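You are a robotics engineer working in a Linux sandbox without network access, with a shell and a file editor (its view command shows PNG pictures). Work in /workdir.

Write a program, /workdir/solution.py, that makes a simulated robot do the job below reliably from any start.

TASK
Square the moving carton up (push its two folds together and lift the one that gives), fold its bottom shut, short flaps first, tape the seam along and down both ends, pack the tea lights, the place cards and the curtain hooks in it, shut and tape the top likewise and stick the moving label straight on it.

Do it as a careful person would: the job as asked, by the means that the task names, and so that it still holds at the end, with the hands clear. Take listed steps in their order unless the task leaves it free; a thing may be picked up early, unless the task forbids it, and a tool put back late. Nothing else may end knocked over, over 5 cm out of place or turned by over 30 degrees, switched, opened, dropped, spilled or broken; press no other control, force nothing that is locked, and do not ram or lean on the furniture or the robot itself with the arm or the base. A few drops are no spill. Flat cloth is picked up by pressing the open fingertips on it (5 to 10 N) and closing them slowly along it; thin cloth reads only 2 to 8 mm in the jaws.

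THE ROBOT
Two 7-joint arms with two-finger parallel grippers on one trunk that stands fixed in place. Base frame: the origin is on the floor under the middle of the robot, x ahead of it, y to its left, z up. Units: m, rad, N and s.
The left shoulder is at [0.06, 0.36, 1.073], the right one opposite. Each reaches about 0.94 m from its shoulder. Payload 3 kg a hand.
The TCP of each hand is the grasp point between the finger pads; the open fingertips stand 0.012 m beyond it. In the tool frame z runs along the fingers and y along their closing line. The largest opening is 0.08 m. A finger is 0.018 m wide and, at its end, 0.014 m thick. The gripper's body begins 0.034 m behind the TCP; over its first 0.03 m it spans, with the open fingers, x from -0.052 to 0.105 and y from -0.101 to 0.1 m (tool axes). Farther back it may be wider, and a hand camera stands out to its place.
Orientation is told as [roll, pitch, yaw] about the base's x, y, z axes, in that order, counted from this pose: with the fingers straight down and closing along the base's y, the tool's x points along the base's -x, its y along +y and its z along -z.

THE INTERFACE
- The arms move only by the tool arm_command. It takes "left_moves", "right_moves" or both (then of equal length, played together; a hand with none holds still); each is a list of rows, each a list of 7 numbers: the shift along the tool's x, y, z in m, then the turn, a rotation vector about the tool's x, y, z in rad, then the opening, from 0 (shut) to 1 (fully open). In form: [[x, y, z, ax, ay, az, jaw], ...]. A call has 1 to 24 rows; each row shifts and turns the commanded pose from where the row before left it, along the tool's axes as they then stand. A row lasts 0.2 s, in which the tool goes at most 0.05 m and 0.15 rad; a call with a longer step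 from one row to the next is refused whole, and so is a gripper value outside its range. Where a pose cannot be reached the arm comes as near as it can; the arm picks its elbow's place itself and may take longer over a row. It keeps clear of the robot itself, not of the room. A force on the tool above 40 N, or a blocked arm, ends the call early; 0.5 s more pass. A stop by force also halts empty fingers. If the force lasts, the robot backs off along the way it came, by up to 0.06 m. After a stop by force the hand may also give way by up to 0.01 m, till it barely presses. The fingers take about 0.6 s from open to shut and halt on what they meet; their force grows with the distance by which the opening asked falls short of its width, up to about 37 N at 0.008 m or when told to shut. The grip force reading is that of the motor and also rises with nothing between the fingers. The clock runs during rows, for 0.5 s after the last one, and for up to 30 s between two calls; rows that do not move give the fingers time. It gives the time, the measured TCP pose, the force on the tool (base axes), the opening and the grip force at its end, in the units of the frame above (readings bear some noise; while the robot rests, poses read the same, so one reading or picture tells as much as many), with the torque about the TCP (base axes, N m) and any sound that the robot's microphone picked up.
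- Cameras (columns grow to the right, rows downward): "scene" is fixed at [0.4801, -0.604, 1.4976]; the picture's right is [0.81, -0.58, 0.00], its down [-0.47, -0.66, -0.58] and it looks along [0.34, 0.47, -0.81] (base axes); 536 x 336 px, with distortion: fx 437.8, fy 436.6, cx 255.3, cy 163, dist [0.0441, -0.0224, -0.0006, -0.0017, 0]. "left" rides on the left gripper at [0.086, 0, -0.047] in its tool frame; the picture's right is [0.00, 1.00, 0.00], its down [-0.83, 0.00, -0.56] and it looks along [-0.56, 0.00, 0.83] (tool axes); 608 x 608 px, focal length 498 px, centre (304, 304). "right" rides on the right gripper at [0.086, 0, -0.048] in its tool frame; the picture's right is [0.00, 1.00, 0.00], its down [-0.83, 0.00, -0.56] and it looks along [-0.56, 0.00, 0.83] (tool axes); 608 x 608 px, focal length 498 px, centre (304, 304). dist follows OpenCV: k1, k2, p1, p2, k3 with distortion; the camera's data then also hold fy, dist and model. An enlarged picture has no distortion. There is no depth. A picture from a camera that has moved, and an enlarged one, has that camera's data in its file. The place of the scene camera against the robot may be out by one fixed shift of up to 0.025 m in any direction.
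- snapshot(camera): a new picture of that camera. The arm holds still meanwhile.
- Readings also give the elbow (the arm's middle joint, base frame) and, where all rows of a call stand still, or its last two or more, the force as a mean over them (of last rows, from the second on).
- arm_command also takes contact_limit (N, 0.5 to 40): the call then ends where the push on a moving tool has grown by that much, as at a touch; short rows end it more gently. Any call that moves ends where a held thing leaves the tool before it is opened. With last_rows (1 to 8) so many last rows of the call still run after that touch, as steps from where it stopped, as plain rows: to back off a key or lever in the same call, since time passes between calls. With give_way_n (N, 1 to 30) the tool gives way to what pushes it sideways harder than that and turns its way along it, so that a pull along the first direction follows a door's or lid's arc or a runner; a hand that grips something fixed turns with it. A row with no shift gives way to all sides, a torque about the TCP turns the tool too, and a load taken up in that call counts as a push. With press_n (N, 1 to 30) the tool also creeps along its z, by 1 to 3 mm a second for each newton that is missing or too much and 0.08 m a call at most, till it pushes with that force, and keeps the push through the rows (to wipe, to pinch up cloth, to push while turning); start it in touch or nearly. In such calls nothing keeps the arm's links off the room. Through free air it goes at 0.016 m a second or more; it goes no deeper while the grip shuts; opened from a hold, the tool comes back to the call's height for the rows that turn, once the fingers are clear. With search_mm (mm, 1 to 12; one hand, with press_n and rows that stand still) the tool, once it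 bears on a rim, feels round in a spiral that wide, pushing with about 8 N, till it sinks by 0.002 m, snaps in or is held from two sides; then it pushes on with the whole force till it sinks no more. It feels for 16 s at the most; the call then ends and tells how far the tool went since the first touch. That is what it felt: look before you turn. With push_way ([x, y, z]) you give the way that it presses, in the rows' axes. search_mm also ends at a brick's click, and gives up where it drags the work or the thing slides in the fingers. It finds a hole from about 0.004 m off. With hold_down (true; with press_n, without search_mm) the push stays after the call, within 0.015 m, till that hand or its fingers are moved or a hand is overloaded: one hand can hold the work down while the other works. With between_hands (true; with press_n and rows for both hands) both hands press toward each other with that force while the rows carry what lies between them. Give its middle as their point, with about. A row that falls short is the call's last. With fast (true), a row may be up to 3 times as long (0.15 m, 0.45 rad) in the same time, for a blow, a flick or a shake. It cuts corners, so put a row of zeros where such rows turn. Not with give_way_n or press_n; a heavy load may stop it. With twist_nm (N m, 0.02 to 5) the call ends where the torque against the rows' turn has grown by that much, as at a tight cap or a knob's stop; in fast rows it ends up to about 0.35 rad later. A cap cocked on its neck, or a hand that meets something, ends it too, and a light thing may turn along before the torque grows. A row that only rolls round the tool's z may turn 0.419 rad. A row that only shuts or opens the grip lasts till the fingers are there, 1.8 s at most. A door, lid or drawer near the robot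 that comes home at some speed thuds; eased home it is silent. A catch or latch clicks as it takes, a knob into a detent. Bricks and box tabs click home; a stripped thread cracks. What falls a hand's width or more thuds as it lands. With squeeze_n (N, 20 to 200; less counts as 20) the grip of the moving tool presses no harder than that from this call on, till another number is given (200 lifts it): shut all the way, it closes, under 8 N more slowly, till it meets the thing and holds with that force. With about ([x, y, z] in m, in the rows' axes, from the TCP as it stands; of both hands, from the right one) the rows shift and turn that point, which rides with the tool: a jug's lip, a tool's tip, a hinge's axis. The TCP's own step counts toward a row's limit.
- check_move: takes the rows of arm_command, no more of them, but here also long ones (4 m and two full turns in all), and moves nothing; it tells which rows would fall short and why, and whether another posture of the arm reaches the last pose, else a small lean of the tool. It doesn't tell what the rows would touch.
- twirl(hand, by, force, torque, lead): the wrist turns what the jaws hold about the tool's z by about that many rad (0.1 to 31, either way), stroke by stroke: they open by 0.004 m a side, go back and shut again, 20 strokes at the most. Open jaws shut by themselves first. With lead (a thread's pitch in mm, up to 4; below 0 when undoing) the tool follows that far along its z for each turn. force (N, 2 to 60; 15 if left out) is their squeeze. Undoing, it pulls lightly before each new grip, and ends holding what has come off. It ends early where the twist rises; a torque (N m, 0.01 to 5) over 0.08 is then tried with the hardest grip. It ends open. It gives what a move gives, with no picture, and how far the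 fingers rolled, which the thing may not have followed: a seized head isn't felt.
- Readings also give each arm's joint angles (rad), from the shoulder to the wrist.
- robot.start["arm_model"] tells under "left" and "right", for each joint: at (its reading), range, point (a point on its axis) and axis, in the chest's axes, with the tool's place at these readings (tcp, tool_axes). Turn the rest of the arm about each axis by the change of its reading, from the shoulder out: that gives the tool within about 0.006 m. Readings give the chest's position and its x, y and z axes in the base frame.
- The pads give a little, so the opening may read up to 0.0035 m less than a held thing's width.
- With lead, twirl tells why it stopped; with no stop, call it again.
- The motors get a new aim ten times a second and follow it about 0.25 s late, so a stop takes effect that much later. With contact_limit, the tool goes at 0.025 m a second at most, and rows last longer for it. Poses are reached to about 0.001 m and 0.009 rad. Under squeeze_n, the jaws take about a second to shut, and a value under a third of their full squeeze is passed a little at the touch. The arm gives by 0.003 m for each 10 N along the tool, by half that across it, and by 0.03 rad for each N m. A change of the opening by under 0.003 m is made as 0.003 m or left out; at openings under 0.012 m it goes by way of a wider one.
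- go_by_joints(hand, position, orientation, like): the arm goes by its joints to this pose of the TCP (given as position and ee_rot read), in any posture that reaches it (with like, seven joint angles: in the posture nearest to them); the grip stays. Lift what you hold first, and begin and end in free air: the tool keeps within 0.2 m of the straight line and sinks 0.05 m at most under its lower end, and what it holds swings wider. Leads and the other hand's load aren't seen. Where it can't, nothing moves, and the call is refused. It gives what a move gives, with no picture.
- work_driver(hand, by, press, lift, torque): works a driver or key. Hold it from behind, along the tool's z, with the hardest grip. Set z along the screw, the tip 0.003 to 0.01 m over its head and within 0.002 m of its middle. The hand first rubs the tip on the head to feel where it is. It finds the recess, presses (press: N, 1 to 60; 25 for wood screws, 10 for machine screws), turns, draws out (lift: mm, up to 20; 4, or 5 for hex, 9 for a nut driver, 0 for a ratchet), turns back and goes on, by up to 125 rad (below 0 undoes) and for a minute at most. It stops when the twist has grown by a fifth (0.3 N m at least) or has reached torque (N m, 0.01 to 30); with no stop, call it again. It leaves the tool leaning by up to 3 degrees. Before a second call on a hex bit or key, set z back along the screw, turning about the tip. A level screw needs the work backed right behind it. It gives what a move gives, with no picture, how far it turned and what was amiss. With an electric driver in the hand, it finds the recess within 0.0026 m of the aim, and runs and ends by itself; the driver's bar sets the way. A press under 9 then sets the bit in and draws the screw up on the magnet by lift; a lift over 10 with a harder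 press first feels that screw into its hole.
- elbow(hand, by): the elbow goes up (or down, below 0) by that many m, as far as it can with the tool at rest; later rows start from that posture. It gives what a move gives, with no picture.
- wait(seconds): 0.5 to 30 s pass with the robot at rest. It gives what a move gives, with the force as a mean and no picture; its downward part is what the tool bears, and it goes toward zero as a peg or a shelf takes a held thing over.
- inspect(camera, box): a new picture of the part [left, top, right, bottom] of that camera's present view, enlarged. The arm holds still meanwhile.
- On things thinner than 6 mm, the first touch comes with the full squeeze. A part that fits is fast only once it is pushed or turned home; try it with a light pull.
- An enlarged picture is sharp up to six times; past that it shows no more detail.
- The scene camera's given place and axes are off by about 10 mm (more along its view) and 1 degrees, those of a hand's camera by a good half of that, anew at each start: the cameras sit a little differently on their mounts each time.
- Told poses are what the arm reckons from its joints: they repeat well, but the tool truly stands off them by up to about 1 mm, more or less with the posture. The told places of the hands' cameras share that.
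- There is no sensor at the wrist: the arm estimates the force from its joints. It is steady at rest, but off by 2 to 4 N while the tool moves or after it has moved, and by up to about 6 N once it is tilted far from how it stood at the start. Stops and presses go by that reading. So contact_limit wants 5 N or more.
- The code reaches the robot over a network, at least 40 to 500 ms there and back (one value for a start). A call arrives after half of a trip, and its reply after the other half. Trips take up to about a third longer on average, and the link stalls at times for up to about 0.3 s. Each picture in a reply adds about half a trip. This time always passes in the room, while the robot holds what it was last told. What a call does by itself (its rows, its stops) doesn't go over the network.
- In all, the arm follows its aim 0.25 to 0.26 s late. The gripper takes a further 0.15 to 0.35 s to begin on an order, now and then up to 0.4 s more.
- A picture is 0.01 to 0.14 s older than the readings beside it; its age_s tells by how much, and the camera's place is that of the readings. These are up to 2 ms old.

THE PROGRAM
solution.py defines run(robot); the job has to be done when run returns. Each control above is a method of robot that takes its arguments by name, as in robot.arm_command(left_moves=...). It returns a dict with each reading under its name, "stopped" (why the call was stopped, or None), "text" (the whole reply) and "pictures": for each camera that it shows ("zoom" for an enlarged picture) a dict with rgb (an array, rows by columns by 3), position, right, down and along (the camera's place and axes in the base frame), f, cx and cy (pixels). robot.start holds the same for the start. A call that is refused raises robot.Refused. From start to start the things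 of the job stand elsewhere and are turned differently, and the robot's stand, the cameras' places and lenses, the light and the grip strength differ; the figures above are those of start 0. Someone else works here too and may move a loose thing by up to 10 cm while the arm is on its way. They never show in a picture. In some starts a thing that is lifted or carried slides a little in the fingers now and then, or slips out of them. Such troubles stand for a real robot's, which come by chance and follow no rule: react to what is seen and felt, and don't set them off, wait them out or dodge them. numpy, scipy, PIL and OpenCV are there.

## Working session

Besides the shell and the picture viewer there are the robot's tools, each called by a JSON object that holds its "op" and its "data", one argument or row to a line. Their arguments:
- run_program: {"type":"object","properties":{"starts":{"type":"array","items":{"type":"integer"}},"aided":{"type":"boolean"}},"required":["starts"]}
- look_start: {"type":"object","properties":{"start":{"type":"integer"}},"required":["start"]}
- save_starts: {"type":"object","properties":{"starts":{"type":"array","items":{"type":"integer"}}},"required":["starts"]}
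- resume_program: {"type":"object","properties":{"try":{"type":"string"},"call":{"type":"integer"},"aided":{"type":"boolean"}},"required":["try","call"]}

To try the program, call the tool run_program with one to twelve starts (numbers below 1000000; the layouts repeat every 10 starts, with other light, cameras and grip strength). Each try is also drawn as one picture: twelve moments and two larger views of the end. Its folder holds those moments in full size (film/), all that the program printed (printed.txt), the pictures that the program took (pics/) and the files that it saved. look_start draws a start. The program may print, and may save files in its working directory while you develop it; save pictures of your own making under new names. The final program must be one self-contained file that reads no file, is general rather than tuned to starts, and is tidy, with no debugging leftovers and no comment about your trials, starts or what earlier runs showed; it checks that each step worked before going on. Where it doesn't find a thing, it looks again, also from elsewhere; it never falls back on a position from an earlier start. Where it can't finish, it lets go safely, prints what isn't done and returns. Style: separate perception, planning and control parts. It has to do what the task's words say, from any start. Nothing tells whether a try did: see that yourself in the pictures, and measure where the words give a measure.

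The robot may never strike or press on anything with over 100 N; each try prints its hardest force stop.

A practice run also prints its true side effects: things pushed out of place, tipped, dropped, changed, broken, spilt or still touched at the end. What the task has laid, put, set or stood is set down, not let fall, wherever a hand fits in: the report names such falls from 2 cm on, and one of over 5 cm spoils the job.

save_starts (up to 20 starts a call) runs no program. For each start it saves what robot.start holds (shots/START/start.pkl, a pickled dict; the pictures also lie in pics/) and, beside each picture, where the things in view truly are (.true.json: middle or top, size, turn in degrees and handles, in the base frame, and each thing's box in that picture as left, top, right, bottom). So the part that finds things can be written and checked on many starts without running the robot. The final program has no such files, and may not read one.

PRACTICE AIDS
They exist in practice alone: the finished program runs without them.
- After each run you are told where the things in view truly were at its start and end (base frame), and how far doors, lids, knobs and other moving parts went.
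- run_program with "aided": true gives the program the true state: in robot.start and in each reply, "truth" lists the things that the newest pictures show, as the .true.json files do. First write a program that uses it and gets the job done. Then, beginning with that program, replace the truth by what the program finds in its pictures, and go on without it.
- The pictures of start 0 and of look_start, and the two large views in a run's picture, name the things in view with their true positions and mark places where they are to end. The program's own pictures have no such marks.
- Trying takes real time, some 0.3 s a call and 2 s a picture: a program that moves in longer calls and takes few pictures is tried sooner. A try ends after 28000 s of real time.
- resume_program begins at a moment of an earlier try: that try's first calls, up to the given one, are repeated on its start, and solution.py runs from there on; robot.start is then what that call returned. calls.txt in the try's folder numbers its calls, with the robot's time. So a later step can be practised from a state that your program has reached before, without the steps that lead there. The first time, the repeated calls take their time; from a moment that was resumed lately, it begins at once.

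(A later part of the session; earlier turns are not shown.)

```bash
cd /workdir && wc -l dev/src/* && cat dev/src/3_control.py
```

```text
   143 dev/src/0a_geometry.py
   130 dev/src/0b_models.py
   265 dev/src/1a_views.py
   279 dev/src/1b_finders.py
   446 dev/src/2_planning.py
   162 dev/src/3_control.py
   647 dev/src/4_job.py
  2072 total
# ---------------------------------------------------------------------------
# Control
# ---------------------------------------------------------------------------

class OutOfReach(Trouble):
    """The robot refused a move."""


class Slipped(Trouble):
    """A held thing left the fingers."""


class Arms:
    """Moves the hands along waypoints and tells when they do not get there."""

    ZERO_AXES = np.diag([-1.0, 1.0, -1.0])
    ROWS_PER_CALL = 24

    def __init__(self, robot):
        self.robot = robot
        self.reply = robot.start
        self.posture = {hand: list(robot.start[hand + '_joint angles']) for hand in HANDS}
        self.aim = {hand: self.pose(hand) for hand in HANDS}
        self.jaw = {hand: min(1.0, self.gap(hand) / OPENING) for hand in HANDS}
        self.adrift = set()
        self.heard = ''

    def pose(self, hand):
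        turn = Rotation.from_euler('xyz', self.reply[hand + '_ee_rot']).as_matrix()
        return frame(self.reply[hand + '_position'], turn @ self.ZERO_AXES)

    def gap(self, hand):
        return self.reply[hand + '_finger_gap']

    def force(self, hand):
        return np.array(self.reply[hand + '_force'], float)

    def _order(self, control, **arguments):
        """Give the robot an order and tell why it was stopped, if it was."""
        try:
            self.reply = control(**arguments)
        except self.robot.Refused as refusal:
            raise OutOfReach(f'the robot refused: {refusal}') from refusal
        self.heard += ' '.join(line for line in self.reply['text'].splitlines() if 'heard' in line)
        return self.reply['stopped']

    def listen(self):
        """The sounds since the last call of this method."""
        heard, self.heard = self.heard, ''
        return heard

    def _stations(self, paths, speed, turn_speed):
        """For each hand its pose and its jaw, at first and after each row; the hands keep in step."""
        stations = {hand: [(self.aim[hand], self.jaw[hand])] for hand in paths}
        for index in range(max(map(len, paths.values()))):
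            legs = {}
            for hand, path in paths.items():
                (start, jaw), goal = stations[hand][-1], path[min(index, len(path) - 1)]
                legs[hand] = (start, jaw), goal if isinstance(goal, tuple) else (goal, jaw)
            count = max(np.divide(apart(start, goal), (speed, turn_speed)).max() for (start, _), (goal, _) in legs.values())
            for hand, ((start, first_jaw), (goal, jaw)) in legs.items():
                stations[hand] += [(between(start, goal, share), first_jaw + share * (jaw - first_jaw))
                                   for share in span(0, max(count, 1), 1)[1:] / max(count, 1)]
        return stations

    def _play(self, stations, options):
        """Lead the hands through their stations in one call, and tell why it was stopped, if it was."""
        rows = {hand + '_moves': [np.r_[place(inv(start) @ goal), turn_between(start, goal), np.clip(jaw, 0, 1)].tolist()
                                  for (start, _), (goal, jaw) in itertools.pairwise(way)] for hand, way in stations.items()}
        stopped = self._order(self.robot.arm_command, **rows, **options)
        for hand, way in stations.items():
            self.aim[hand], self.jaw[hand] = way[-1]
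        return stopped

    def move(self, left=None, right=None, speed=0.045, turn_speed=8.0, hold=0, jaws=None, slack=0.005, **options):
        """Follow waypoints, each a pose or (pose, jaw); the speeds are per row.

        With a contact_limit it returns whether a touch ended the move. Any other stop raises Trouble,
        and so does a hand that strays on the way or, unless the slack is None, falls short at the end.
        """
        paths = {hand: path if isinstance(path, list) else [path]
                 for hand, path in zip(HANDS, (left, right)) if path is not None}
        for hand, jaw in (jaws or {}).items():
            self.jaw[hand] = jaw
            paths.setdefault(hand, [self.aim[hand]])
        stations = {hand: way + way[-1:] * hold for hand, way in self._stations(paths, speed, turn_speed).items()}
        count = max(map(len, stations.values())) - 1
        for rows in np.array_split(np.arange(count), -(-count // self.ROWS_PER_CALL)):
            if rows[0]:
                self._require_arrival(paths, 0.03)
            stopped = self._play({hand: way[rows[0]:rows[-1] + 2] for hand, way in stations.items()}, options)
            if stopped:
                self._settle(HANDS)
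                if 'contact_limit' in options and 'as much as was asked' in stopped:
                    return True
                raise (Slipped if 'left the tool' in stopped else Trouble)(f'the arm stopped: {stopped}')
        if 'press_n' in options:
            self._settle(paths)
        elif slack:
            self.aim.update({hand: self.pose(hand) for hand in self.adrift & paths.keys()})
            self.adrift -= paths.keys()
            self._require_arrival(paths, slack)
        return False

    def _require_arrival(self, hands, slack):
        for hand in hands:
            distance, angle = apart(self.pose(hand), self.aim[hand])
            load = norm(self.force(hand))
            if distance > slack + 0.0008 * load or angle > 600 * slack + 0.4 * load:
                self._settle(hands)
                raise Trouble(f'the {hand} hand fell short by {distance:.3f} m and {angle:.0f} degrees')

    def together(self, grips, **options):
        """Move both hands through waypoints that give a pose for each."""
        self.move(*([grip[hand] for grip in grips] for hand in HANDS), **options)

    def lower(self, **goals):
        """Go the last bit toward a thing, where nothing should be in the way."""
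        if self.move(**goals, speed=0.005, contact_limit=8):
            raise Trouble('something is in the way of the hand')

    def require_squeeze(self, least):
        """Make sure that the hands press on something between them."""
        across = unit(place(self.pose('left')) - place(self.pose('right')))
        if (self.force('left') - self.force('right')) @ across / 2 < least:
            raise Trouble('the hands do not have the carton between them')

    def _settle(self, hands):
        """Go on from where the hands stand; since a load shifts them, do so once more after the next move."""
        for hand in hands:
            self.aim[hand] = self.pose(hand)
            self.adrift.add(hand)

    def trim(self):
        """With both hands at rest in free air, take up what they stand off their aims."""
        self.aim = {hand: self.pose(hand) for hand in HANDS}

    def grip(self, hand, jaw):
        """Open or shut the fingers and tell the gap that they come to."""
        self.move(jaws={hand: jaw}, hold=3)
        return self.gap(hand)

    def swing(self, hand, pose):
        """Go to a pose in free air by the joints, in the arm's usual posture."""
        if np.allclose(pose, self.aim[hand]):
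            return
        angles = Rotation.from_matrix(pose[:3, :3] @ self.ZERO_AXES).as_euler('xyz')
        stopped = self._order(self.robot.go_by_joints, hand=hand, position=place(pose).tolist(),
                              orientation=angles.tolist(), like=self.posture[hand])
        if stopped:
            self._settle([hand])
            raise Trouble(f'the arm stopped: {stopped}')
        self.aim[hand] = pose
        self.adrift.discard(hand)

    def wait(self, seconds):
        self._order(self.robot.wait, seconds=seconds)

    def picture(self, hand):
        return self.robot.snapshot(camera=hand)['pictures'][hand]
```

```bash
cd /workdir && sed -n 1,420p dev/src/4_job.py
```

```text
# ---------------------------------------------------------------------------
# The job
# ---------------------------------------------------------------------------

# Viewpoints (target, azimuth, pitch, distance) that cover the table between them.
SURVEY = [{'left': ((0.76, 0.10, 0.76), 0, 58, 0.52), 'right': ((0.76, -0.42, 0.76), -35, 55, 0.48)},
          {'left': ((0.76, 0.12, 0.76), 40, 55, 0.45), 'right': ((0.78, -0.34, 0.76), 0, 56, 0.55)},
          {'left': ((0.70, 0.13, 0.76), 0, 60, 0.29), 'right': ((0.80, -0.50, 0.76), 0, 60, 0.29)},
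          {'left': ((0.74, 0.02, 0.76), -50, 70, 0.46), 'right': ((0.74, -0.25, 0.76), 50, 70, 0.48)},
          {'left': ((0.86, -0.05, 0.80), -20, 45, 0.52), 'right': ((0.86, -0.28, 0.80), 20, 45, 0.52)},
          {'left': ((0.78, -0.05, 0.76), -55, 44, 0.55), 'right': ((0.78, -0.25, 0.76), 55, 44, 0.55)}]
GUN_SEARCH = ((0.70, -0.62, 0.76), 0, 65, 0.56), ((0.72, -0.42, 0.76), 30, 65, 0.56), ((0.84, -0.32, 0.76), 70, 58, 0.56)
LOOKOUTS = (55, 47), (35, 55), (70, 55)  # azimuth and pitch
ASIDE = shift(0.45, 0.5, 1.15) @ down(-X)
SAFE_HEIGHT = TABLE + 0.32
SPLAYED = {LEFT: -28, RIGHT: -28}
SHUT = dict.fromkeys(FLAPS, 90)
SETTING_TIME = 20  # s: a fold that is held springs back less
ATTEMPTS = 6


def ensure(condition, complaint):
    if not condition:
        raise Trouble(complaint)


class Job:
    """The steps of the job. Each checks its outcome and can be begun again after a mishap."""

    def __init__(self, robot):
        self.arms = Arms(robot)
        self.mount = {hand: np.eye(4) for hand in HANDS}
        self.scene = self.flat = self.carton = None
        self.work = self.standing_spot = self.gun_home = self.gun_aside = None
        self.gun_grip = GUN_GRIP
        self.taken = {}  # for each hand that holds a thing, the pose at which it can put it back
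        self.packed = {}  # the packs in the carton and their sizes as they lie
        self.has_label = False
        self.failures = 0

    def steps(self):
        def closing(side):
            return [(f'fold the far short {side} flap', partial(self.crease, FAR)),
                    (f'fold the near short {side} flap', partial(self.crease, NEAR)),
                    (f'catch the short {side} flaps under a long one', self.tuck_short_flaps),
                    (f'fold the long {side} flaps', self.fold_long_flaps),
                    (f'tape the {side}', self.tape)]

        return [('look round', self.survey),
                ('make room for the carton', self.make_room),
                ('square the carton up', self.square_up),
                ('bring the carton to the working place', partial(self.keep_at_work, 0.012)),
                *closing('bottom'),
                ('lay the tape gun aside', lambda: self.lay_gun(self.gun_aside)),
                ('turn the carton over', self.turn_over),
                ('spread the long flaps', self.splay),
                *((f'pack the {name}', partial(self.pack, name)) for name in PACK_SIZES),
                *closing('top'),
                ('put the tape gun back', lambda: self.lay_gun(self.gun_home)),
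                ('stick the label on', self.label)]

    def do(self):
        steps = self.steps()
        for index, (name, step) in enumerate(steps):
            if not self.persist(name, step):
                self.give_up()
                print('Not done:', '; '.join(name for name, _ in steps[index:]))
                return
        print('The carton is packed, taped and labelled.')

    def persist(self, name, step):
        """Do a step, going back to a safe start after each mishap; tell whether it worked."""
        self.failures = 0
        while self.failures < ATTEMPTS:
            try:
                if self.failures:
                    self.recover()
                    if self.carton:
                        self.see_carton()
                step()
                return True
            except Trouble as trouble:
                print(f'Could not {name}: {trouble}')
                self.failures += 1
                self.has_label &= not isinstance(trouble, Slipped)
        return False

    def recover(self):
        """Bring both hands clear of everything and put back what they still hold, except for the label."""
        arms = self.arms
        for hand in HANDS:
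            with suppress(Trouble):
                if norm(arms.force(hand)) > 15:
                    arms.move(**{hand: frame(0.01 * unit(arms.force(hand))) @ arms.aim[hand]}, speed=0.005, slack=None)
            with suppress(Trouble):
                if hand not in self.taken:
                    arms.grip(hand, np.clip((arms.gap(hand) + 0.016) / OPENING, arms.jaw[hand], 1))
                    arms.move(**{hand: arms.aim[hand] @ shift(z=-0.025)}, speed=0.01, slack=0.05)
        for hand in HANDS:
            with suppress(Trouble):
                lift = max(SAFE_HEIGHT - arms.aim[hand][2, 3], 0)
                arms.move(**{hand: raised(arms.aim[hand], lift)}, speed=0.02, slack=0.05)
        for hand, pose in list(self.taken.items()):
            with suppress(Trouble):
                if arms.gap(hand) > 0.005:
                    if hand == 'right' and not points_down(arms.aim[hand]):
                        self.withdraw_gun()
                    self.set_down(hand, pose)
                elif not self.has_label:
                    del self.taken[hand]

    def give_up(self):
        self.recover()
        for hand, pose in list(self.taken.items()):
            with suppress(Trouble):
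                self.set_down(hand, pose)

    # -- looking

    def look(self, *hands, scale=1.0):
        state = {hand: (self.arms.pose(hand), self.arms.gap(hand)) for hand in HANDS}
        return [View(self.arms.picture(hand), hand, state, self.mount[hand], scale) for hand in hands or HANDS]

    def seek(self, finder, target, hands=HANDS):
        """Look for a thing from one lookout after another, till the finder finds it."""
        complaint = 'no lookout is within reach'
        for lookout in LOOKOUTS:
            try:
                with suppress(OutOfReach):
                    for hand in hands[::-1]:
                        self.arms.swing(hand, vantage(hand, target, *lookout))
                    return finder(self.look(*hands))
            except NotSeen as miss:
                complaint = str(miss)
        raise NotSeen(complaint)

    def at_work(self, finder, hands=HANDS):
        return self.seek(finder, place(self.work) + 0.14 * Z, hands)

    def see_carton(self, flaps=None):
        """Find the carton again, some of its flaps being expected at new angles."""
        self.carton = self.at_work(partial(find_carton, guess=self.carton.folded(flaps or {})))
        return self.carton

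    def carton_boxes(self):
        return self.carton.boxes() if self.carton else []

    def glance(self, held_flaps):
        """Find the carton's place again with the left camera, while the right hand is at work."""
        found = self.at_work(partial(find_carton, guess=self.carton.folded(held_flaps)), ['left'])
        self.carton = replace(found, upper=self.carton.upper)

    def survey(self):
        views = []
        for spots in SURVEY:
            self.arms.together([{hand: viewpoint(target, azimuth - 5 * SIDE[hand] * self.failures, pitch, distance)
                                 for hand, (target, azimuth, pitch, distance) in spots.items()}], hold=1)
            views += self.look()
        self.mount, self.scene, self.flat = find_all(views)
        self.work = plan_work_place(self.scene)
        self.standing_spot = plan_standing_spot(self.work, self.scene)

    # -- taking and setting down

    def take(self, hand, name, least, most):
        """Shut the fingers on a thing whose thickness lies between two bounds."""
        ensure(least <= self.arms.grip(hand, 0.0) <= most, f'the fingers missed the {name}')
        self.taken[hand] = self.arms.aim[hand]

    def let_go(self, hand, room=0.02):
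        self.arms.grip(hand, min((self.arms.gap(hand) + room) / OPENING, 1))
        del self.taken[hand]

    def set_down(self, hand, pose):
        arms = self.arms
        height = np.clip(arms.aim[hand][2, 3] - pose[2, 3], 0.02, 0.26)
        way = turning_way(hand, arms.aim[hand], raised(pose, height)) if points_down(arms.aim[hand]) else [raised(pose, height)]
        arms.move(**{hand: [*way, raised(pose, min(height, 0.03))]}, speed=0.025, turn_speed=6)
        arms.move(**{hand: raised(pose, -0.002)}, speed=0.005, hold=1, contact_limit=10)
        self.let_go(hand)
        arms.move(**{hand: raised(pose, 0.2)}, slack=0.02)

    # -- squaring up

    def see_flat(self):
        self.flat = self.seek(lambda views: find(views, 'flat carton', self.flat, 0.12, 20), place(self.flat))

    def drag_flat(self, goal):
        arms, press = self.arms, shift(z=0.014) @ down(-X)
        arms.swing('right', raised(self.flat @ press, 0.15))
        arms.move(right=raised(self.flat @ press, 0.02), jaws={'right': 1.0})
        arms.move(right=self.flat @ press, speed=0.005, hold=6, press_n=8)
        held = inv(self.flat) @ arms.aim['right']
        arms.move(right=goal @ held, speed=0.008, turn_speed=2.5, press_n=8)
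        arms.move(right=raised(arms.aim['right'], 0.15), speed=0.02)
        self.flat = goal

    def make_room(self):
        """Slide the gun aside and the flat carton to where both hands get at its folds."""
        self.see_flat()
        goal = plan_flat_place(self.flat, self.scene)
        self.gun_aside = plan_gun_place(self.scene, [self.flat, goal], self.standing_spot, self.work)
        if apart(self.gun_aside, self.scene.gun)[0] > 0.005:
            self.lay_gun(self.gun_aside, 0.004)
            self.see_flat()
        for _ in range(3):
            if min(flat_margins(self.flat, self.scene)) > -0.007:
                return
            self.drag_flat(goal)
            self.see_flat()
        ensure(min(flat_margins(self.flat, self.scene)) > -0.012, 'the hands would not get at the folds')

    def pinch_flat(self):
        """Push the two folds together and lift the one that gives."""
        arms, flat, wide = self.arms, self.flat, FLAT_WIDTH + 0.011
        for hand, pose in flat_grip(flat, wide + 0.01, height=0.14).items():
            arms.swing(hand, pose)
        arms.together([flat_grip(flat, wide, height=0.016)], speed=0.03, jaws={'left': 0.6, 'right': 0.0}, hold=3)
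        arms.trim()
        found = find(self.look(scale=0.5), 'flat carton', flat, 0.01, 3, least=0.28)
        ensure(abs(apply(inv(flat), place(found))[1]) < 0.007, 'it has been moved')
        arms.lower(**flat_grip(flat, wide))
        arms.together([flat_grip(flat, SQUEEZED)], speed=0.003)
        arms.require_squeeze(7)
        arms.together([flat_grip(flat, PINCHED, lift=0.085)], speed=0.003)

    def open_and_stand(self):
        """Open the pinched carton past square, lift it, roll it onto its flaps and set it down."""
        arms, flat, spot = self.arms, self.flat, self.standing_spot
        path = [rocking_grip(flat, *station) for station in OPENING_STATIONS]
        for part in (path[:5], path[5:8], path[8:]):
            arms.together(part, speed=0.008, turn_speed=3, hold=1)
        arms.require_squeeze(5)
        firm = diagonal(OVERFOLD) - FIRM
        middle = flat @ shift(y=np.mean([apply(inv(flat), place(pose))[1] for pose in path[-1].values()]))
        arms.together([level_grip(middle, 0.2, firm, 0)], speed=0.008, turn_speed=3)
        arms.together([level_grip(spot, ROLLING_HEIGHT, firm, 0)], speed=0.015, turn_speed=4)
        arms.together([level_grip(spot, ROLLING_HEIGHT, firm, roll) for roll in span(10, 90, 10)], turn_speed=5)
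        arms.together([level_grip(spot, STANDING + 0.003, firm)], speed=0.012, hold=2)
        self.carton = Carton(spot @ shift(z=STANDING) @ rz(51), corner=100)
        arms.together([level_grip(spot, STANDING + 0.001, RELEASED)], speed=0.008, hold=2)
        arms.together([level_grip(spot, STANDING + 0.06, RELEASED + 0.01),
                       level_grip(spot, STANDING + 0.2, RELEASED + 0.03, 60)], slack=0.05)

    def square_up(self):
        if self.carton is None:
            if self.failures:
                self.make_room()
            self.pinch_flat()
            self.open_and_stand()
        ensure(abs(self.see_carton().corner - 90) < 20, 'it does not stay square')

    def keep_at_work(self, slack):
        """If the carton stands off the working place, slide it there by its right flap."""
        arms = self.arms
        goal = raised(self.work, self.carton.pose[2, 3] - TABLE)
        for slides_left in (3, 2, 1, 0):
            carton = self.carton
            distance, angle = apart(carton.pose, goal)
            if distance < slack and angle < 300 * slack:
                return
            ensure(slides_left, 'the carton does not stay at the working place')
            grip = carton.flap_box(RIGHT).pose @ shift(z=0.015) @ down(-X)
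            arms.move(right=[grip @ shift(z=-0.09), grip], jaws={'right': 0.5})
            arms.grip('right', 0.0)
            held = inv(carton.pose) @ grip
            arms.move(right=[between(carton.pose, goal, share) @ held for share in span(0, 1, 0.15)],
                      speed=0.015, turn_speed=4.5, hold=2)
            self.carton = replace(carton, pose=goal)
            arms.grip('right', 0.5)
            arms.move(right=arms.aim['right'] @ shift(z=-0.1))
            self.see_carton()

    # -- flaps

    def crease(self, flap):
        approach, arc = crease_path(self.carton, flap)
        self.arms.move(right=approach, jaws={'right': 0.0})
        self.arms.move(right=arc, speed=0.008)
        self.arms.wait(SETTING_TIME)
        self.arms.move(right=raised(arc[-1], 0.15), speed=0.025)
        ensure(self.see_carton({flap: 59}).upper[flap] > 45, 'it stands up again')

    def tuck_short_flaps(self):
        """Hold the short flaps down and catch them under the left long flap."""
        self.keep_at_work(0.025)
        arms, face = self.arms, self.carton.face
        arms.move(right=[short_flap_hold(face, 0.15), short_flap_hold(face, 0.06)], jaws={'right': 1.0})
        arms.move(right=short_flap_hold(face), speed=0.008, hold=2)
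        self.glance({NEAR: 90, FAR: 90})
        face = self.carton.face
        approach = beside_long_flap(face, 'left')
        push = [long_flap_push(face, 'left', angle) for angle in span(self.carton.upper[LEFT] - 10, 75, 5)]
        arms.move(left=approach, jaws={'left': 0.0})
        arms.move(left=push, speed=0.008)
        arms.wait(SETTING_TIME)
        arms.move(left=[long_flap_push(face, 'left', angle) for angle in (45, 20)] + approach[::-1], speed=0.02)
        arms.move(right=[fingertips(face, 0, -0.015, 0.03, -27), fingertips(face, 0, -0.025, 0.15, -27)], speed=0.02)
        ensure(self.see_carton({NEAR: 86, FAR: 86, LEFT: 38}).upper[LEFT] > 25, 'the long flap stands up again')

    def fold_long_flaps(self):
        """Press the left long flap flat, which holds the carton, and push the right one over."""
        if self.carton.upper[RIGHT] < 20:
            self.keep_at_work(0.02)
        arms, face, (left, right) = self.arms, self.carton.face, self.carton.upper[LEFT:]
        above = [raised(long_flap_press(face, left, 0.03), 0.08), long_flap_press(face, left, 0.015)]
        press = [long_flap_press(face, angle) for angle in span(left, 90, 5)]
        arms.move(left=above, jaws={'left': 0.6})
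        arms.move(left=press + [long_flap_press(face, 90, -0.0025)], speed=0.006, hold=2)
        face = face @ shift(-0.02)
        approach = beside_long_flap(face, 'right')
        arms.move(right=approach, jaws={'right': 0.0})
        arms.move(right=[long_flap_push(face, 'right', angle) for angle in span(right - 10, 88, 5)], speed=0.008)
        arms.wait(SETTING_TIME)
        arms.move(right=[long_flap_push(face, 'right', angle) for angle in (60, 45, 25)] + approach[::-1], speed=0.02)
        arms.move(left=press[::-2] + above[::-1], speed=0.015)
        ensure(min(self.see_carton({LEFT: 50, RIGHT: 50}).upper[LEFT:]) > 40, 'they stand up again')

    # -- the tape gun

    def see_gun(self):
        """Look at the gun from close by, after searching the table if it is not where it was."""
        def close_up():
            gun = self.scene.gun
            self.arms.swing('right', viewpoint(apply(gun, (-0.05, -0.13, 0)), wrap(heading(gun) + 90, 180), 58, 0.36))
            return find_gun(self.look('right'), gun, 0.12, 30)[0]

        self.arms.grip('right', 0.8)
        try:
            self.scene.gun = close_up()
        except (NotSeen, OutOfReach):
            views = []
            for target, azimuth, pitch, distance in GUN_SEARCH:
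                self.arms.swing('right', viewpoint(target, azimuth - 4 * self.failures, pitch, distance))
                views += self.look('right')
            self.scene.gun = find_stray_gun(views, self.carton_boxes())
            with suppress(OutOfReach):
                self.scene.gun = close_up()

    def take_gun(self, grip):
        arms, pose = self.arms, self.scene.gun @ grip
        arms.move(right=[*turning_way('right', arms.aim['right'], raised(pose, 0.22)), raised(pose, 0.05)])
        arms.lower(right=pose)
        self.take('right', 'tape gun', 0.019, 0.025)
        self.gun_grip = grip
        if self.gun_home is None:
            self.gun_home = self.scene.gun
        arms.move(right=raised(pose, 0.02), speed=0.005)

    def fetch_gun(self, goal):
        """Take the gun however it lies, so that it can be laid down at a goal."""
        gun = self.scene.gun
        grips = [PLATE_GRIP] if upside_down(gun) else [grip for grip in GUN_GRIPS if can_take_gun(goal, grip)]
        grips = [grip for grip in grips if can_take_gun(gun, grip, self.carton_boxes())]
        ensure(grips, 'the hand cannot get at the gun')
        self.take_gun(grips[0])
        if self.carton:
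            self.arms.move(right=raised(self.arms.aim['right'], 0.23), speed=0.025, slack=0.02)
        if upside_down(gun):
            self.turn_gun_over(goal)

    def turn_gun_over(self, goal):
        """Pass the gun to the left hand, which turns it round, and take it back from the side of its roll."""
        arms, aside, back = self.arms, shift(y=-0.38), shift(z=-0.12)
        give, take = HANDOVER @ inv(END_GRIP) @ PLATE_GRIP, HANDOVER @ rz(180) @ inv(END_GRIP) @ GUN_GRIPS[2]
        arms.move(right=[*turning_way('right', arms.aim['right'], aside @ give @ ry(90)), aside @ give], speed=0.03)
        arms.swing('left', raised(HANDOVER, 0.08))
        arms.move(right=give, jaws={'left': 0.8}, speed=0.03)
        arms.lower(left=HANDOVER)
        self.take('left', 'tape gun', 0.019, 0.025)
        self.let_go('right', 0.04)
        arms.move(right=give @ back)
        arms.together([{'left': HANDOVER @ rz(turn), 'right': give @ back @ rz(turn)} for turn in (-60, -120, -180)])
        arms.move(right=[take @ back, take @ shift(z=-0.04)])
        arms.lower(right=take)
        self.take('right', 'tape gun', 0.019, 0.025)
        self.gun_grip = GUN_GRIPS[2]
        self.taken['right'] = goal @ self.gun_grip
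        self.let_go('left')
        arms.move(left=raised(arms.aim['left'], 0.08))
        arms.move(right=[aside @ take, aside @ take @ ry(-90)], speed=0.03)

    def lay_gun(self, goal, slack=0.02):
        """Lay the gun down at a place, from the hand or from where it lies."""
        def lies_within(limit):
            self.see_gun()
            distance, angle = apart(self.scene.gun @ GUN_GRIP, goal @ GUN_GRIP)
            return distance < limit and angle < 10

        if 'right' not in self.taken:
            if lies_within(slack):
                return
            self.fetch_gun(goal)
        self.scene.gun = goal
        self.set_down('right', goal @ self.gun_grip)
        ensure(lies_within(0.02), 'it does not lie in its place')

    def gun(self, *station):
        return gun_at(self.carton.face, *station) @ self.gun_grip

    def check_gun_grip(self):
        """Look from the left at how the gun sits in the right hand, and allow for it."""
        arms = self.arms
        arms.grip('left', 1.0)
        arms.swing('left', viewpoint(apply(self.carton.face, (0.08, 0, 0.11)), -42, 29, 0.42))
        self.gun_grip = inv(find_held_gun(self.look('left'), arms.pose('right') @ inv(GUN_GRIP))) @ arms.pose('right')
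        self.taken['right'] = self.scene.gun @ self.gun_grip
        distance, angle = apart(self.gun_grip, GUN_GRIP)
        ensure(distance < 0.015 and angle < 12, 'the gun has slid too far in the fingers')

    def withdraw_gun(self):
        """Lift the gun off the carton and bring it out to the right, the arm in its usual posture."""
        arms = self.arms
        height = place(inv(self.carton.face) @ arms.aim['right'] @ inv(self.gun_grip))[2]
        arms.move(right=[raised(arms.aim['right'], max(0.08 - height, 0)), shift(y=-0.2) @ self.gun(0.0, 0.09, 40)],
                  speed=0.03, slack=0.02)
        arms.swing('right', raised(arms.aim['right'], 0.02))

    # -- taping
```

```bash
cd /workdir && sed -n 420,650p dev/src/4_job.py
```

```text
    def draw_gun(self, stations):
        """Roll the gun through some stations and tell what was heard."""
        self.arms.move(right=[self.gun(*station) for station in stations], speed=0.004, turn_speed=3, hold=1, slack=None)
        return self.arms.listen()

    def start_tape(self):
        """While the left hand holds the long flaps shut, roll the tape up the far end and onto the seam."""
        arms, face = self.arms, self.carton.face
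        first = min(*self.carton.upper[LEFT:], 42)
        arms.move(left=[shift(y=0.08) @ long_flap_hold(face, first, 0.07)[0], long_flap_hold(face, first, 0.05),
                        long_flap_hold(face, first, 0.012)])
        arms.move(left=[long_flap_hold(face, angle) for angle in span(first, 90, 8)] + [long_flap_hold(face, 90, -0.008)],
                  speed=0.005, hold=2)
        arms.move(right=[self.gun(*station) for station in TAPE_APPROACH], speed=0.02)
        self.draw_gun(TAPE_START)
        sounds = [self.draw_gun(stroke) for stroke in (*TAPE_FAR_END, TAPE_FAR_EDGE)]
        arms.move(left=[long_flap_hold(face, 90, 0.05), shift(y=0.1) @ long_flap_hold(face, 90, 0.12)[0]], speed=0.03)
        return sounds

    def finish_tape(self):
        """While the left hand holds the carton, roll the tape along the seam and down the near end, and part it."""
        arms, face = self.arms, self.carton.face
        arms.move(left=[shift(y=0.08) @ side_hold(face, 0.1), side_hold(face, 0.02)], jaws={'left': 1.0})
        arms.move(left=side_hold(face, -0.009), speed=0.005, hold=2)
        sounds = [self.draw_gun(stroke) for stroke in TAPE_SEAM]
        sounds.append(self.draw_gun(TAPE_NEAR_EDGE).replace('rip', '') + self.draw_gun(TAPE_NEAR_END))
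        self.draw_gun(TAPE_STOP)
        arms.move(right=[self.gun(*station) for station in TAPE_PARTING], speed=0.012, hold=2)
        ensure('snap' in arms.listen(), 'the tape did not part')
        arms.move(left=[side_hold(face, 0.03), shift(y=0.08) @ side_hold(face, 0.1)])
        return sounds

    def tape(self):
        """The tape rips off the roll wherever it sticks, and snaps where the strip ends."""
        arms = self.arms
        self.see_gun()
        if apart(self.scene.gun, self.gun_aside)[1] > 45 or not can_take_gun(self.scene.gun, GUN_GRIP, self.carton.boxes()):
            self.lay_gun(self.gun_aside)
        self.take_gun(GUN_GRIP)
        arms.move(right=raised(arms.aim['right'], 0.18), speed=0.025)
        arms.move(right=[shift(y=-0.15) @ self.gun(0.08, 0.12, 40), self.gun(END + 0.012, 0.08, 75),
                         self.gun(END + 0.012, 0.08, UPRIGHT)], speed=0.03, turn_speed=6, hold=1)
        self.check_gun_grip()
        self.glance({})
        sounds = self.start_tape()
        with suppress(NotSeen):
            self.glance(SHUT)
        sounds += self.finish_tape()
        self.carton = self.carton.folded(SHUT)
        self.withdraw_gun()
        ensure(all('rip' in heard and 'snap' not in heard for heard in sounds), 'the strip did not stick all the way')
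        self.glance({})
        self.at_work(lambda views: find(views, 'tape', self.carton.top, 0.012, 2), ['left'])

    # -- turning over

    def roll_twice(self):
        """Two quarter turns between both hands; the carton rests on its end in between."""
        arms, work, tight = self.arms, self.work, -0.006
        ground = self.carton.pose @ shift(z=-STANDING)
        arms.together([wall_grip(ground, 0, *offsets) for offsets in ((0.1, 0.04), (0, 0.03), (0, 0.008))],
                      jaws=dict.fromkeys(HANDS, 0.5))
        arms.together([wall_grip(ground, 0, 0, tight)], speed=0.005, hold=2)
        arms.require_squeeze(7)
        arms.together([wall_grip(ground, 0, 0.012, tight), wall_grip(work, 0, 0.012, tight)], speed=0.01)
        arms.together([wall_grip(work, roll, 0.012, tight) for roll in span(10, 90, 10)] + [wall_grip(work, 90, 0, tight)],
                      speed=0.01, turn_speed=6, hold=2)
        arms.together([wall_grip(work, 90, 0, 0.012)], speed=0.01)
        arms.together([wall_grip(work, 90, 0, 0.012, True)])
        arms.together([wall_grip(work, 90, 0, tight, True)], speed=0.005, hold=2)
        arms.require_squeeze(7)
        arms.together([wall_grip(work, roll, 0.012, tight, True) for roll in span(90, 180, 10)], speed=0.01, turn_speed=6)
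        self.carton = Carton(work @ shift(z=CLOSED), self.carton.corner, lower=self.carton.upper)
        arms.together([wall_grip(work, 180, 0, tight, True)], speed=0.005, hold=2)
        arms.together([wall_grip(work, 180, 0, 0.02, True)], speed=0.01)
        arms.together([wall_grip(work, 180, 0.18, 0.04, True)])

    def turn_over(self):
        if not any(self.see_carton().lower):
            self.roll_twice()
            self.see_carton()

    # -- packing

    def splay(self):
        """Bend the long flaps outward, so that the hand fits into the carton."""
        self.bring_near('tea lights')
        arms, face = self.arms, self.see_carton().face
        arms.together([splay_grip(face, *spot) for spot in ((0.1, 0.16), (0.055, 0.11), (0.055, 0.06))],
                      jaws=dict.fromkeys(HANDS, 0.0))
        arms.together([splay_grip(face, *spot) for spot in ((0.08, 0.06), (0.10, 0.056), (0.115, 0.048), (0.128, 0.036))],
                      speed=0.01, hold=2)
        arms.together([splay_grip(face, 0.10, 0.06), splay_grip(face, 0.10, 0.16)], speed=0.02)
        ensure(max(self.see_carton(SPLAYED).upper[LEFT:]) < -15, 'they spring back')

    def see_packs(self, wanted):
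        """Find the wanted pack again, and the others as far as they show."""
        packs, board, others = self.scene.packs, self.scene.board, [feeder_box(self.scene.label), *self.carton.boxes()]

        def near_their_places(views):
            for name in packs.keys() - {wanted}:
                with suppress(NotSeen):
                    packs[name] = find_pack(views, name, packs[name], 0.12, 90, others)
            return require_footing(find_pack(views, wanted, packs[wanted], 0.12, 90, others), board)

        middle = apply(board.pose, (-0.09, 0, 0))
        try:
            packs[wanted] = self.seek(near_their_places, middle, ['left'])
        except NotSeen:
            middle = (middle + place(self.work)) / 2
            packs[wanted] = self.seek(lambda views: find_stray_pack(views, wanted, middle, board, others), middle)

    def pick(self, name, hand, pose):
        """Take a pack, after a look from close above, and make sure that it sits in the grip as planned."""
        arms, seen = self.arms, self.scene.packs[name]
        if hand == 'right':
            arms.swing('left', ASIDE)
        else:
            arms.swing('right', vantage('right', place(self.work) + 0.14 * Z, *LOOKOUTS[0]))
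        arms.swing(hand, raised(pose, 0.22))
        arms.move(**{hand: raised(pose, 0.085)}, jaws={hand: 1.0}, hold=1)
        pack = self.scene.packs[name] = find_pack(self.look(hand, scale=0.4), name, seen, 0.06, 45, ())
        ensure(apart(pack.pose, seen.pose)[0] < 0.012, f'the {name} have been moved')
        pose, width = pack.pose @ inv(seen.pose) @ pose, pack.size[1]
        arms.move(**{hand: (raised(pose, 0.04), (width + 0.02) / OPENING)}, speed=0.015)
        arms.lower(**{hand: pose})
        self.take(hand, name, width - 0.004, width + 0.003 + 0.02 * abs(pose[2, 1]))
        held = find_gripped_pack(self.look(hand, scale=0.25), name, pack)
        ensure(abs(apply(inv(pack.pose), place(held))[0]) < 0.012, f'the {name} are off the middle of the grip')

    def bring_near(self, name):
        """See to it that the right hand can take a pack from beside the spread flaps, and tell that grasp."""
        for relays_left in (2, 1, 0):
            self.see_packs(name)
            others, flaps = self.scene.obstacles(without=name), self.carton.folded(SPLAYED).boxes()
            grasp = plan_grasp(STOWING_GRASPS, self.scene.packs[name], others + flaps)
            if grasp:
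                return grasp
            grasp = plan_grasp(ALL_GRASPS, self.scene.packs[name], others + self.carton.boxes(), 0.003 - 0.002 * self.failures)
            ensure(grasp and relays_left, f'the hands cannot get at the {name}')
            self.pick(name, *grasp)
            hand, pack = grasp[0], self.scene.packs[name]
            goal = plan_relay(hand, pack, self.taken[hand], self.scene.board, others[1:] + flaps)
            self.arms.move(**{hand: raised(self.taken[hand], 0.11)}, speed=0.025)
            self.set_down(hand, goal.pose @ inv(pack.pose) @ self.taken[hand])
            self.scene.packs[name] = goal

    def stow(self, name, under):
        arms, size = self.arms, self.scene.packs[name].size
        path = stow_path(self.carton, size, under)
        above = raised(self.taken['right'], path[0][2, 3] - self.taken['right'][2, 3])
        arms.move(right=[above, *turning_way('right', above, path[0])], speed=0.03, turn_speed=6)
        arms.move(right=path[1:], speed=0.01, turn_speed=4.5, hold=1)
        self.let_go('right', 0.009)
        arms.move(right=[path[-1] @ shift(z=-0.018), *path[-3::-1]], speed=0.015, turn_speed=6)

    def lies_inside(self, name, under):
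        """Whether the pack shows in the carton, at its near end or on the pile in its middle."""
        size = self.scene.packs[name].size
        spot = shift(-0.065 if under is None else 0, 0, PLY / 2 - SHORT_HINGE + (under or 0) + size[2] / 2)
        guess = Box(self.carton.pose @ spot @ rz(90), size)
        with suppress(NotSeen):
            return bool(self.at_work(lambda views: find_pack(views, name, guess, 0.07, 90, self.carton.boxes())))
        return False

    def pack(self, name):
        """The first pack goes to the near end; the others are piled up in the middle, where the hand fits."""
        under = sum(size[2] - 0.002 for size in list(self.packed.values())[1:]) if self.packed else None
        if not (self.failures and self.lies_inside(name, under)):
            self.pick(name, *self.bring_near(name))
            self.stow(name, under)
            self.see_carton()
            ensure(self.lies_inside(name, under), 'they do not show in the carton')
        self.packed[name] = self.scene.packs.pop(name).size

    # -- labelling

    def peel_label(self):
        arms = self.arms
        arms.move(left=viewpoint(place(self.scene.label), -20 - 10 * self.failures, 46, 0.3), jaws={'left': 1.0}, hold=1)
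        self.scene.label = find(self.look('left', scale=0.7), 'label', self.scene.label, 0.1, 25)
        end = self.scene.label @ shift(-LABEL_SIZE[0] / 2)
        arms.move(left=[label_grip(end, -0.025, 0.1), label_grip(end, -0.025, 0)], jaws={'left': 0.35})
        arms.move(left=label_grip(end, 0.011, 0), speed=0.01)
        arms.move(left=(label_grip(end, 0.011, 0.006), 0.0), speed=0.002)
        self.take('left', 'label', 0.0001, 0.012)
        self.has_label = True
        arms.move(left=label_grip(end, 0.068, 0.115, 48), speed=0.005)
        arms.move(left=label_grip(end, 0.0, 0.2), speed=0.025)

    def lay_label(self, surface):
        """Lay the label's free end down, pin it with the right hand and let the other end go."""
        arms = self.arms
        arms.move(left=[label_grip(surface, 0.006, 0.14), label_grip(surface, 0.006, 0.095)], speed=0.025, hold=2)
        arms.swing('right', label_dab(surface @ shift(y=-0.2), 0.05, 0.1))
        arms.move(left=[label_grip(surface, *spot) for spot in LABEL_LAYING], speed=0.005, hold=2)
        arms.move(right=[label_dab(surface, 0.05, 0.05), label_dab(surface, 0.03, 0.01)], jaws={'right': 0.4}, speed=0.03)
        arms.move(right=label_dab(surface, 0.03, -0.004), speed=0.004, hold=2)
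        del self.taken['left']
        self.has_label = False
        arms.move(left=[(label_grip(surface, -0.037, 0.026), 0.1), (label_grip(surface, -0.036, 0.03), 0.2)],
                  speed=0.005, hold=3)
        arms.move(left=label_grip(surface, -0.065, 0.03), speed=0.003)
        arms.move(left=[shift(y=0.15) @ label_grip(surface, -0.065, 0.04), shift(y=0.22) @ label_grip(surface, -0.065, 0.14)],
                  speed=0.03)
        arms.swing('left', ASIDE)

    def press_label(self, surface):
        arms = self.arms
        for x in (0.045, 0.015, -0.015, -0.045):
            arms.move(right=[raised(arms.aim['right'], 0.012), label_dab(surface, x, 0.008)], speed=0.015)
            arms.move(right=label_dab(surface, x, -0.004), speed=0.004, hold=1)
        arms.move(right=raised(arms.aim['right'], 0.15))

    def label(self):
        surface = self.see_carton().top @ shift(y=0.04)
        if not self.has_label:
            self.peel_label()
        self.lay_label(surface)
        self.press_label(surface)
        stuck = self.at_work(lambda views: find(views, 'label', surface, 0.04, 20))
        if apart(stuck, surface)[1] > 5:
            print('The label is not quite straight.')


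def run(robot):
    Job(robot).do()
```

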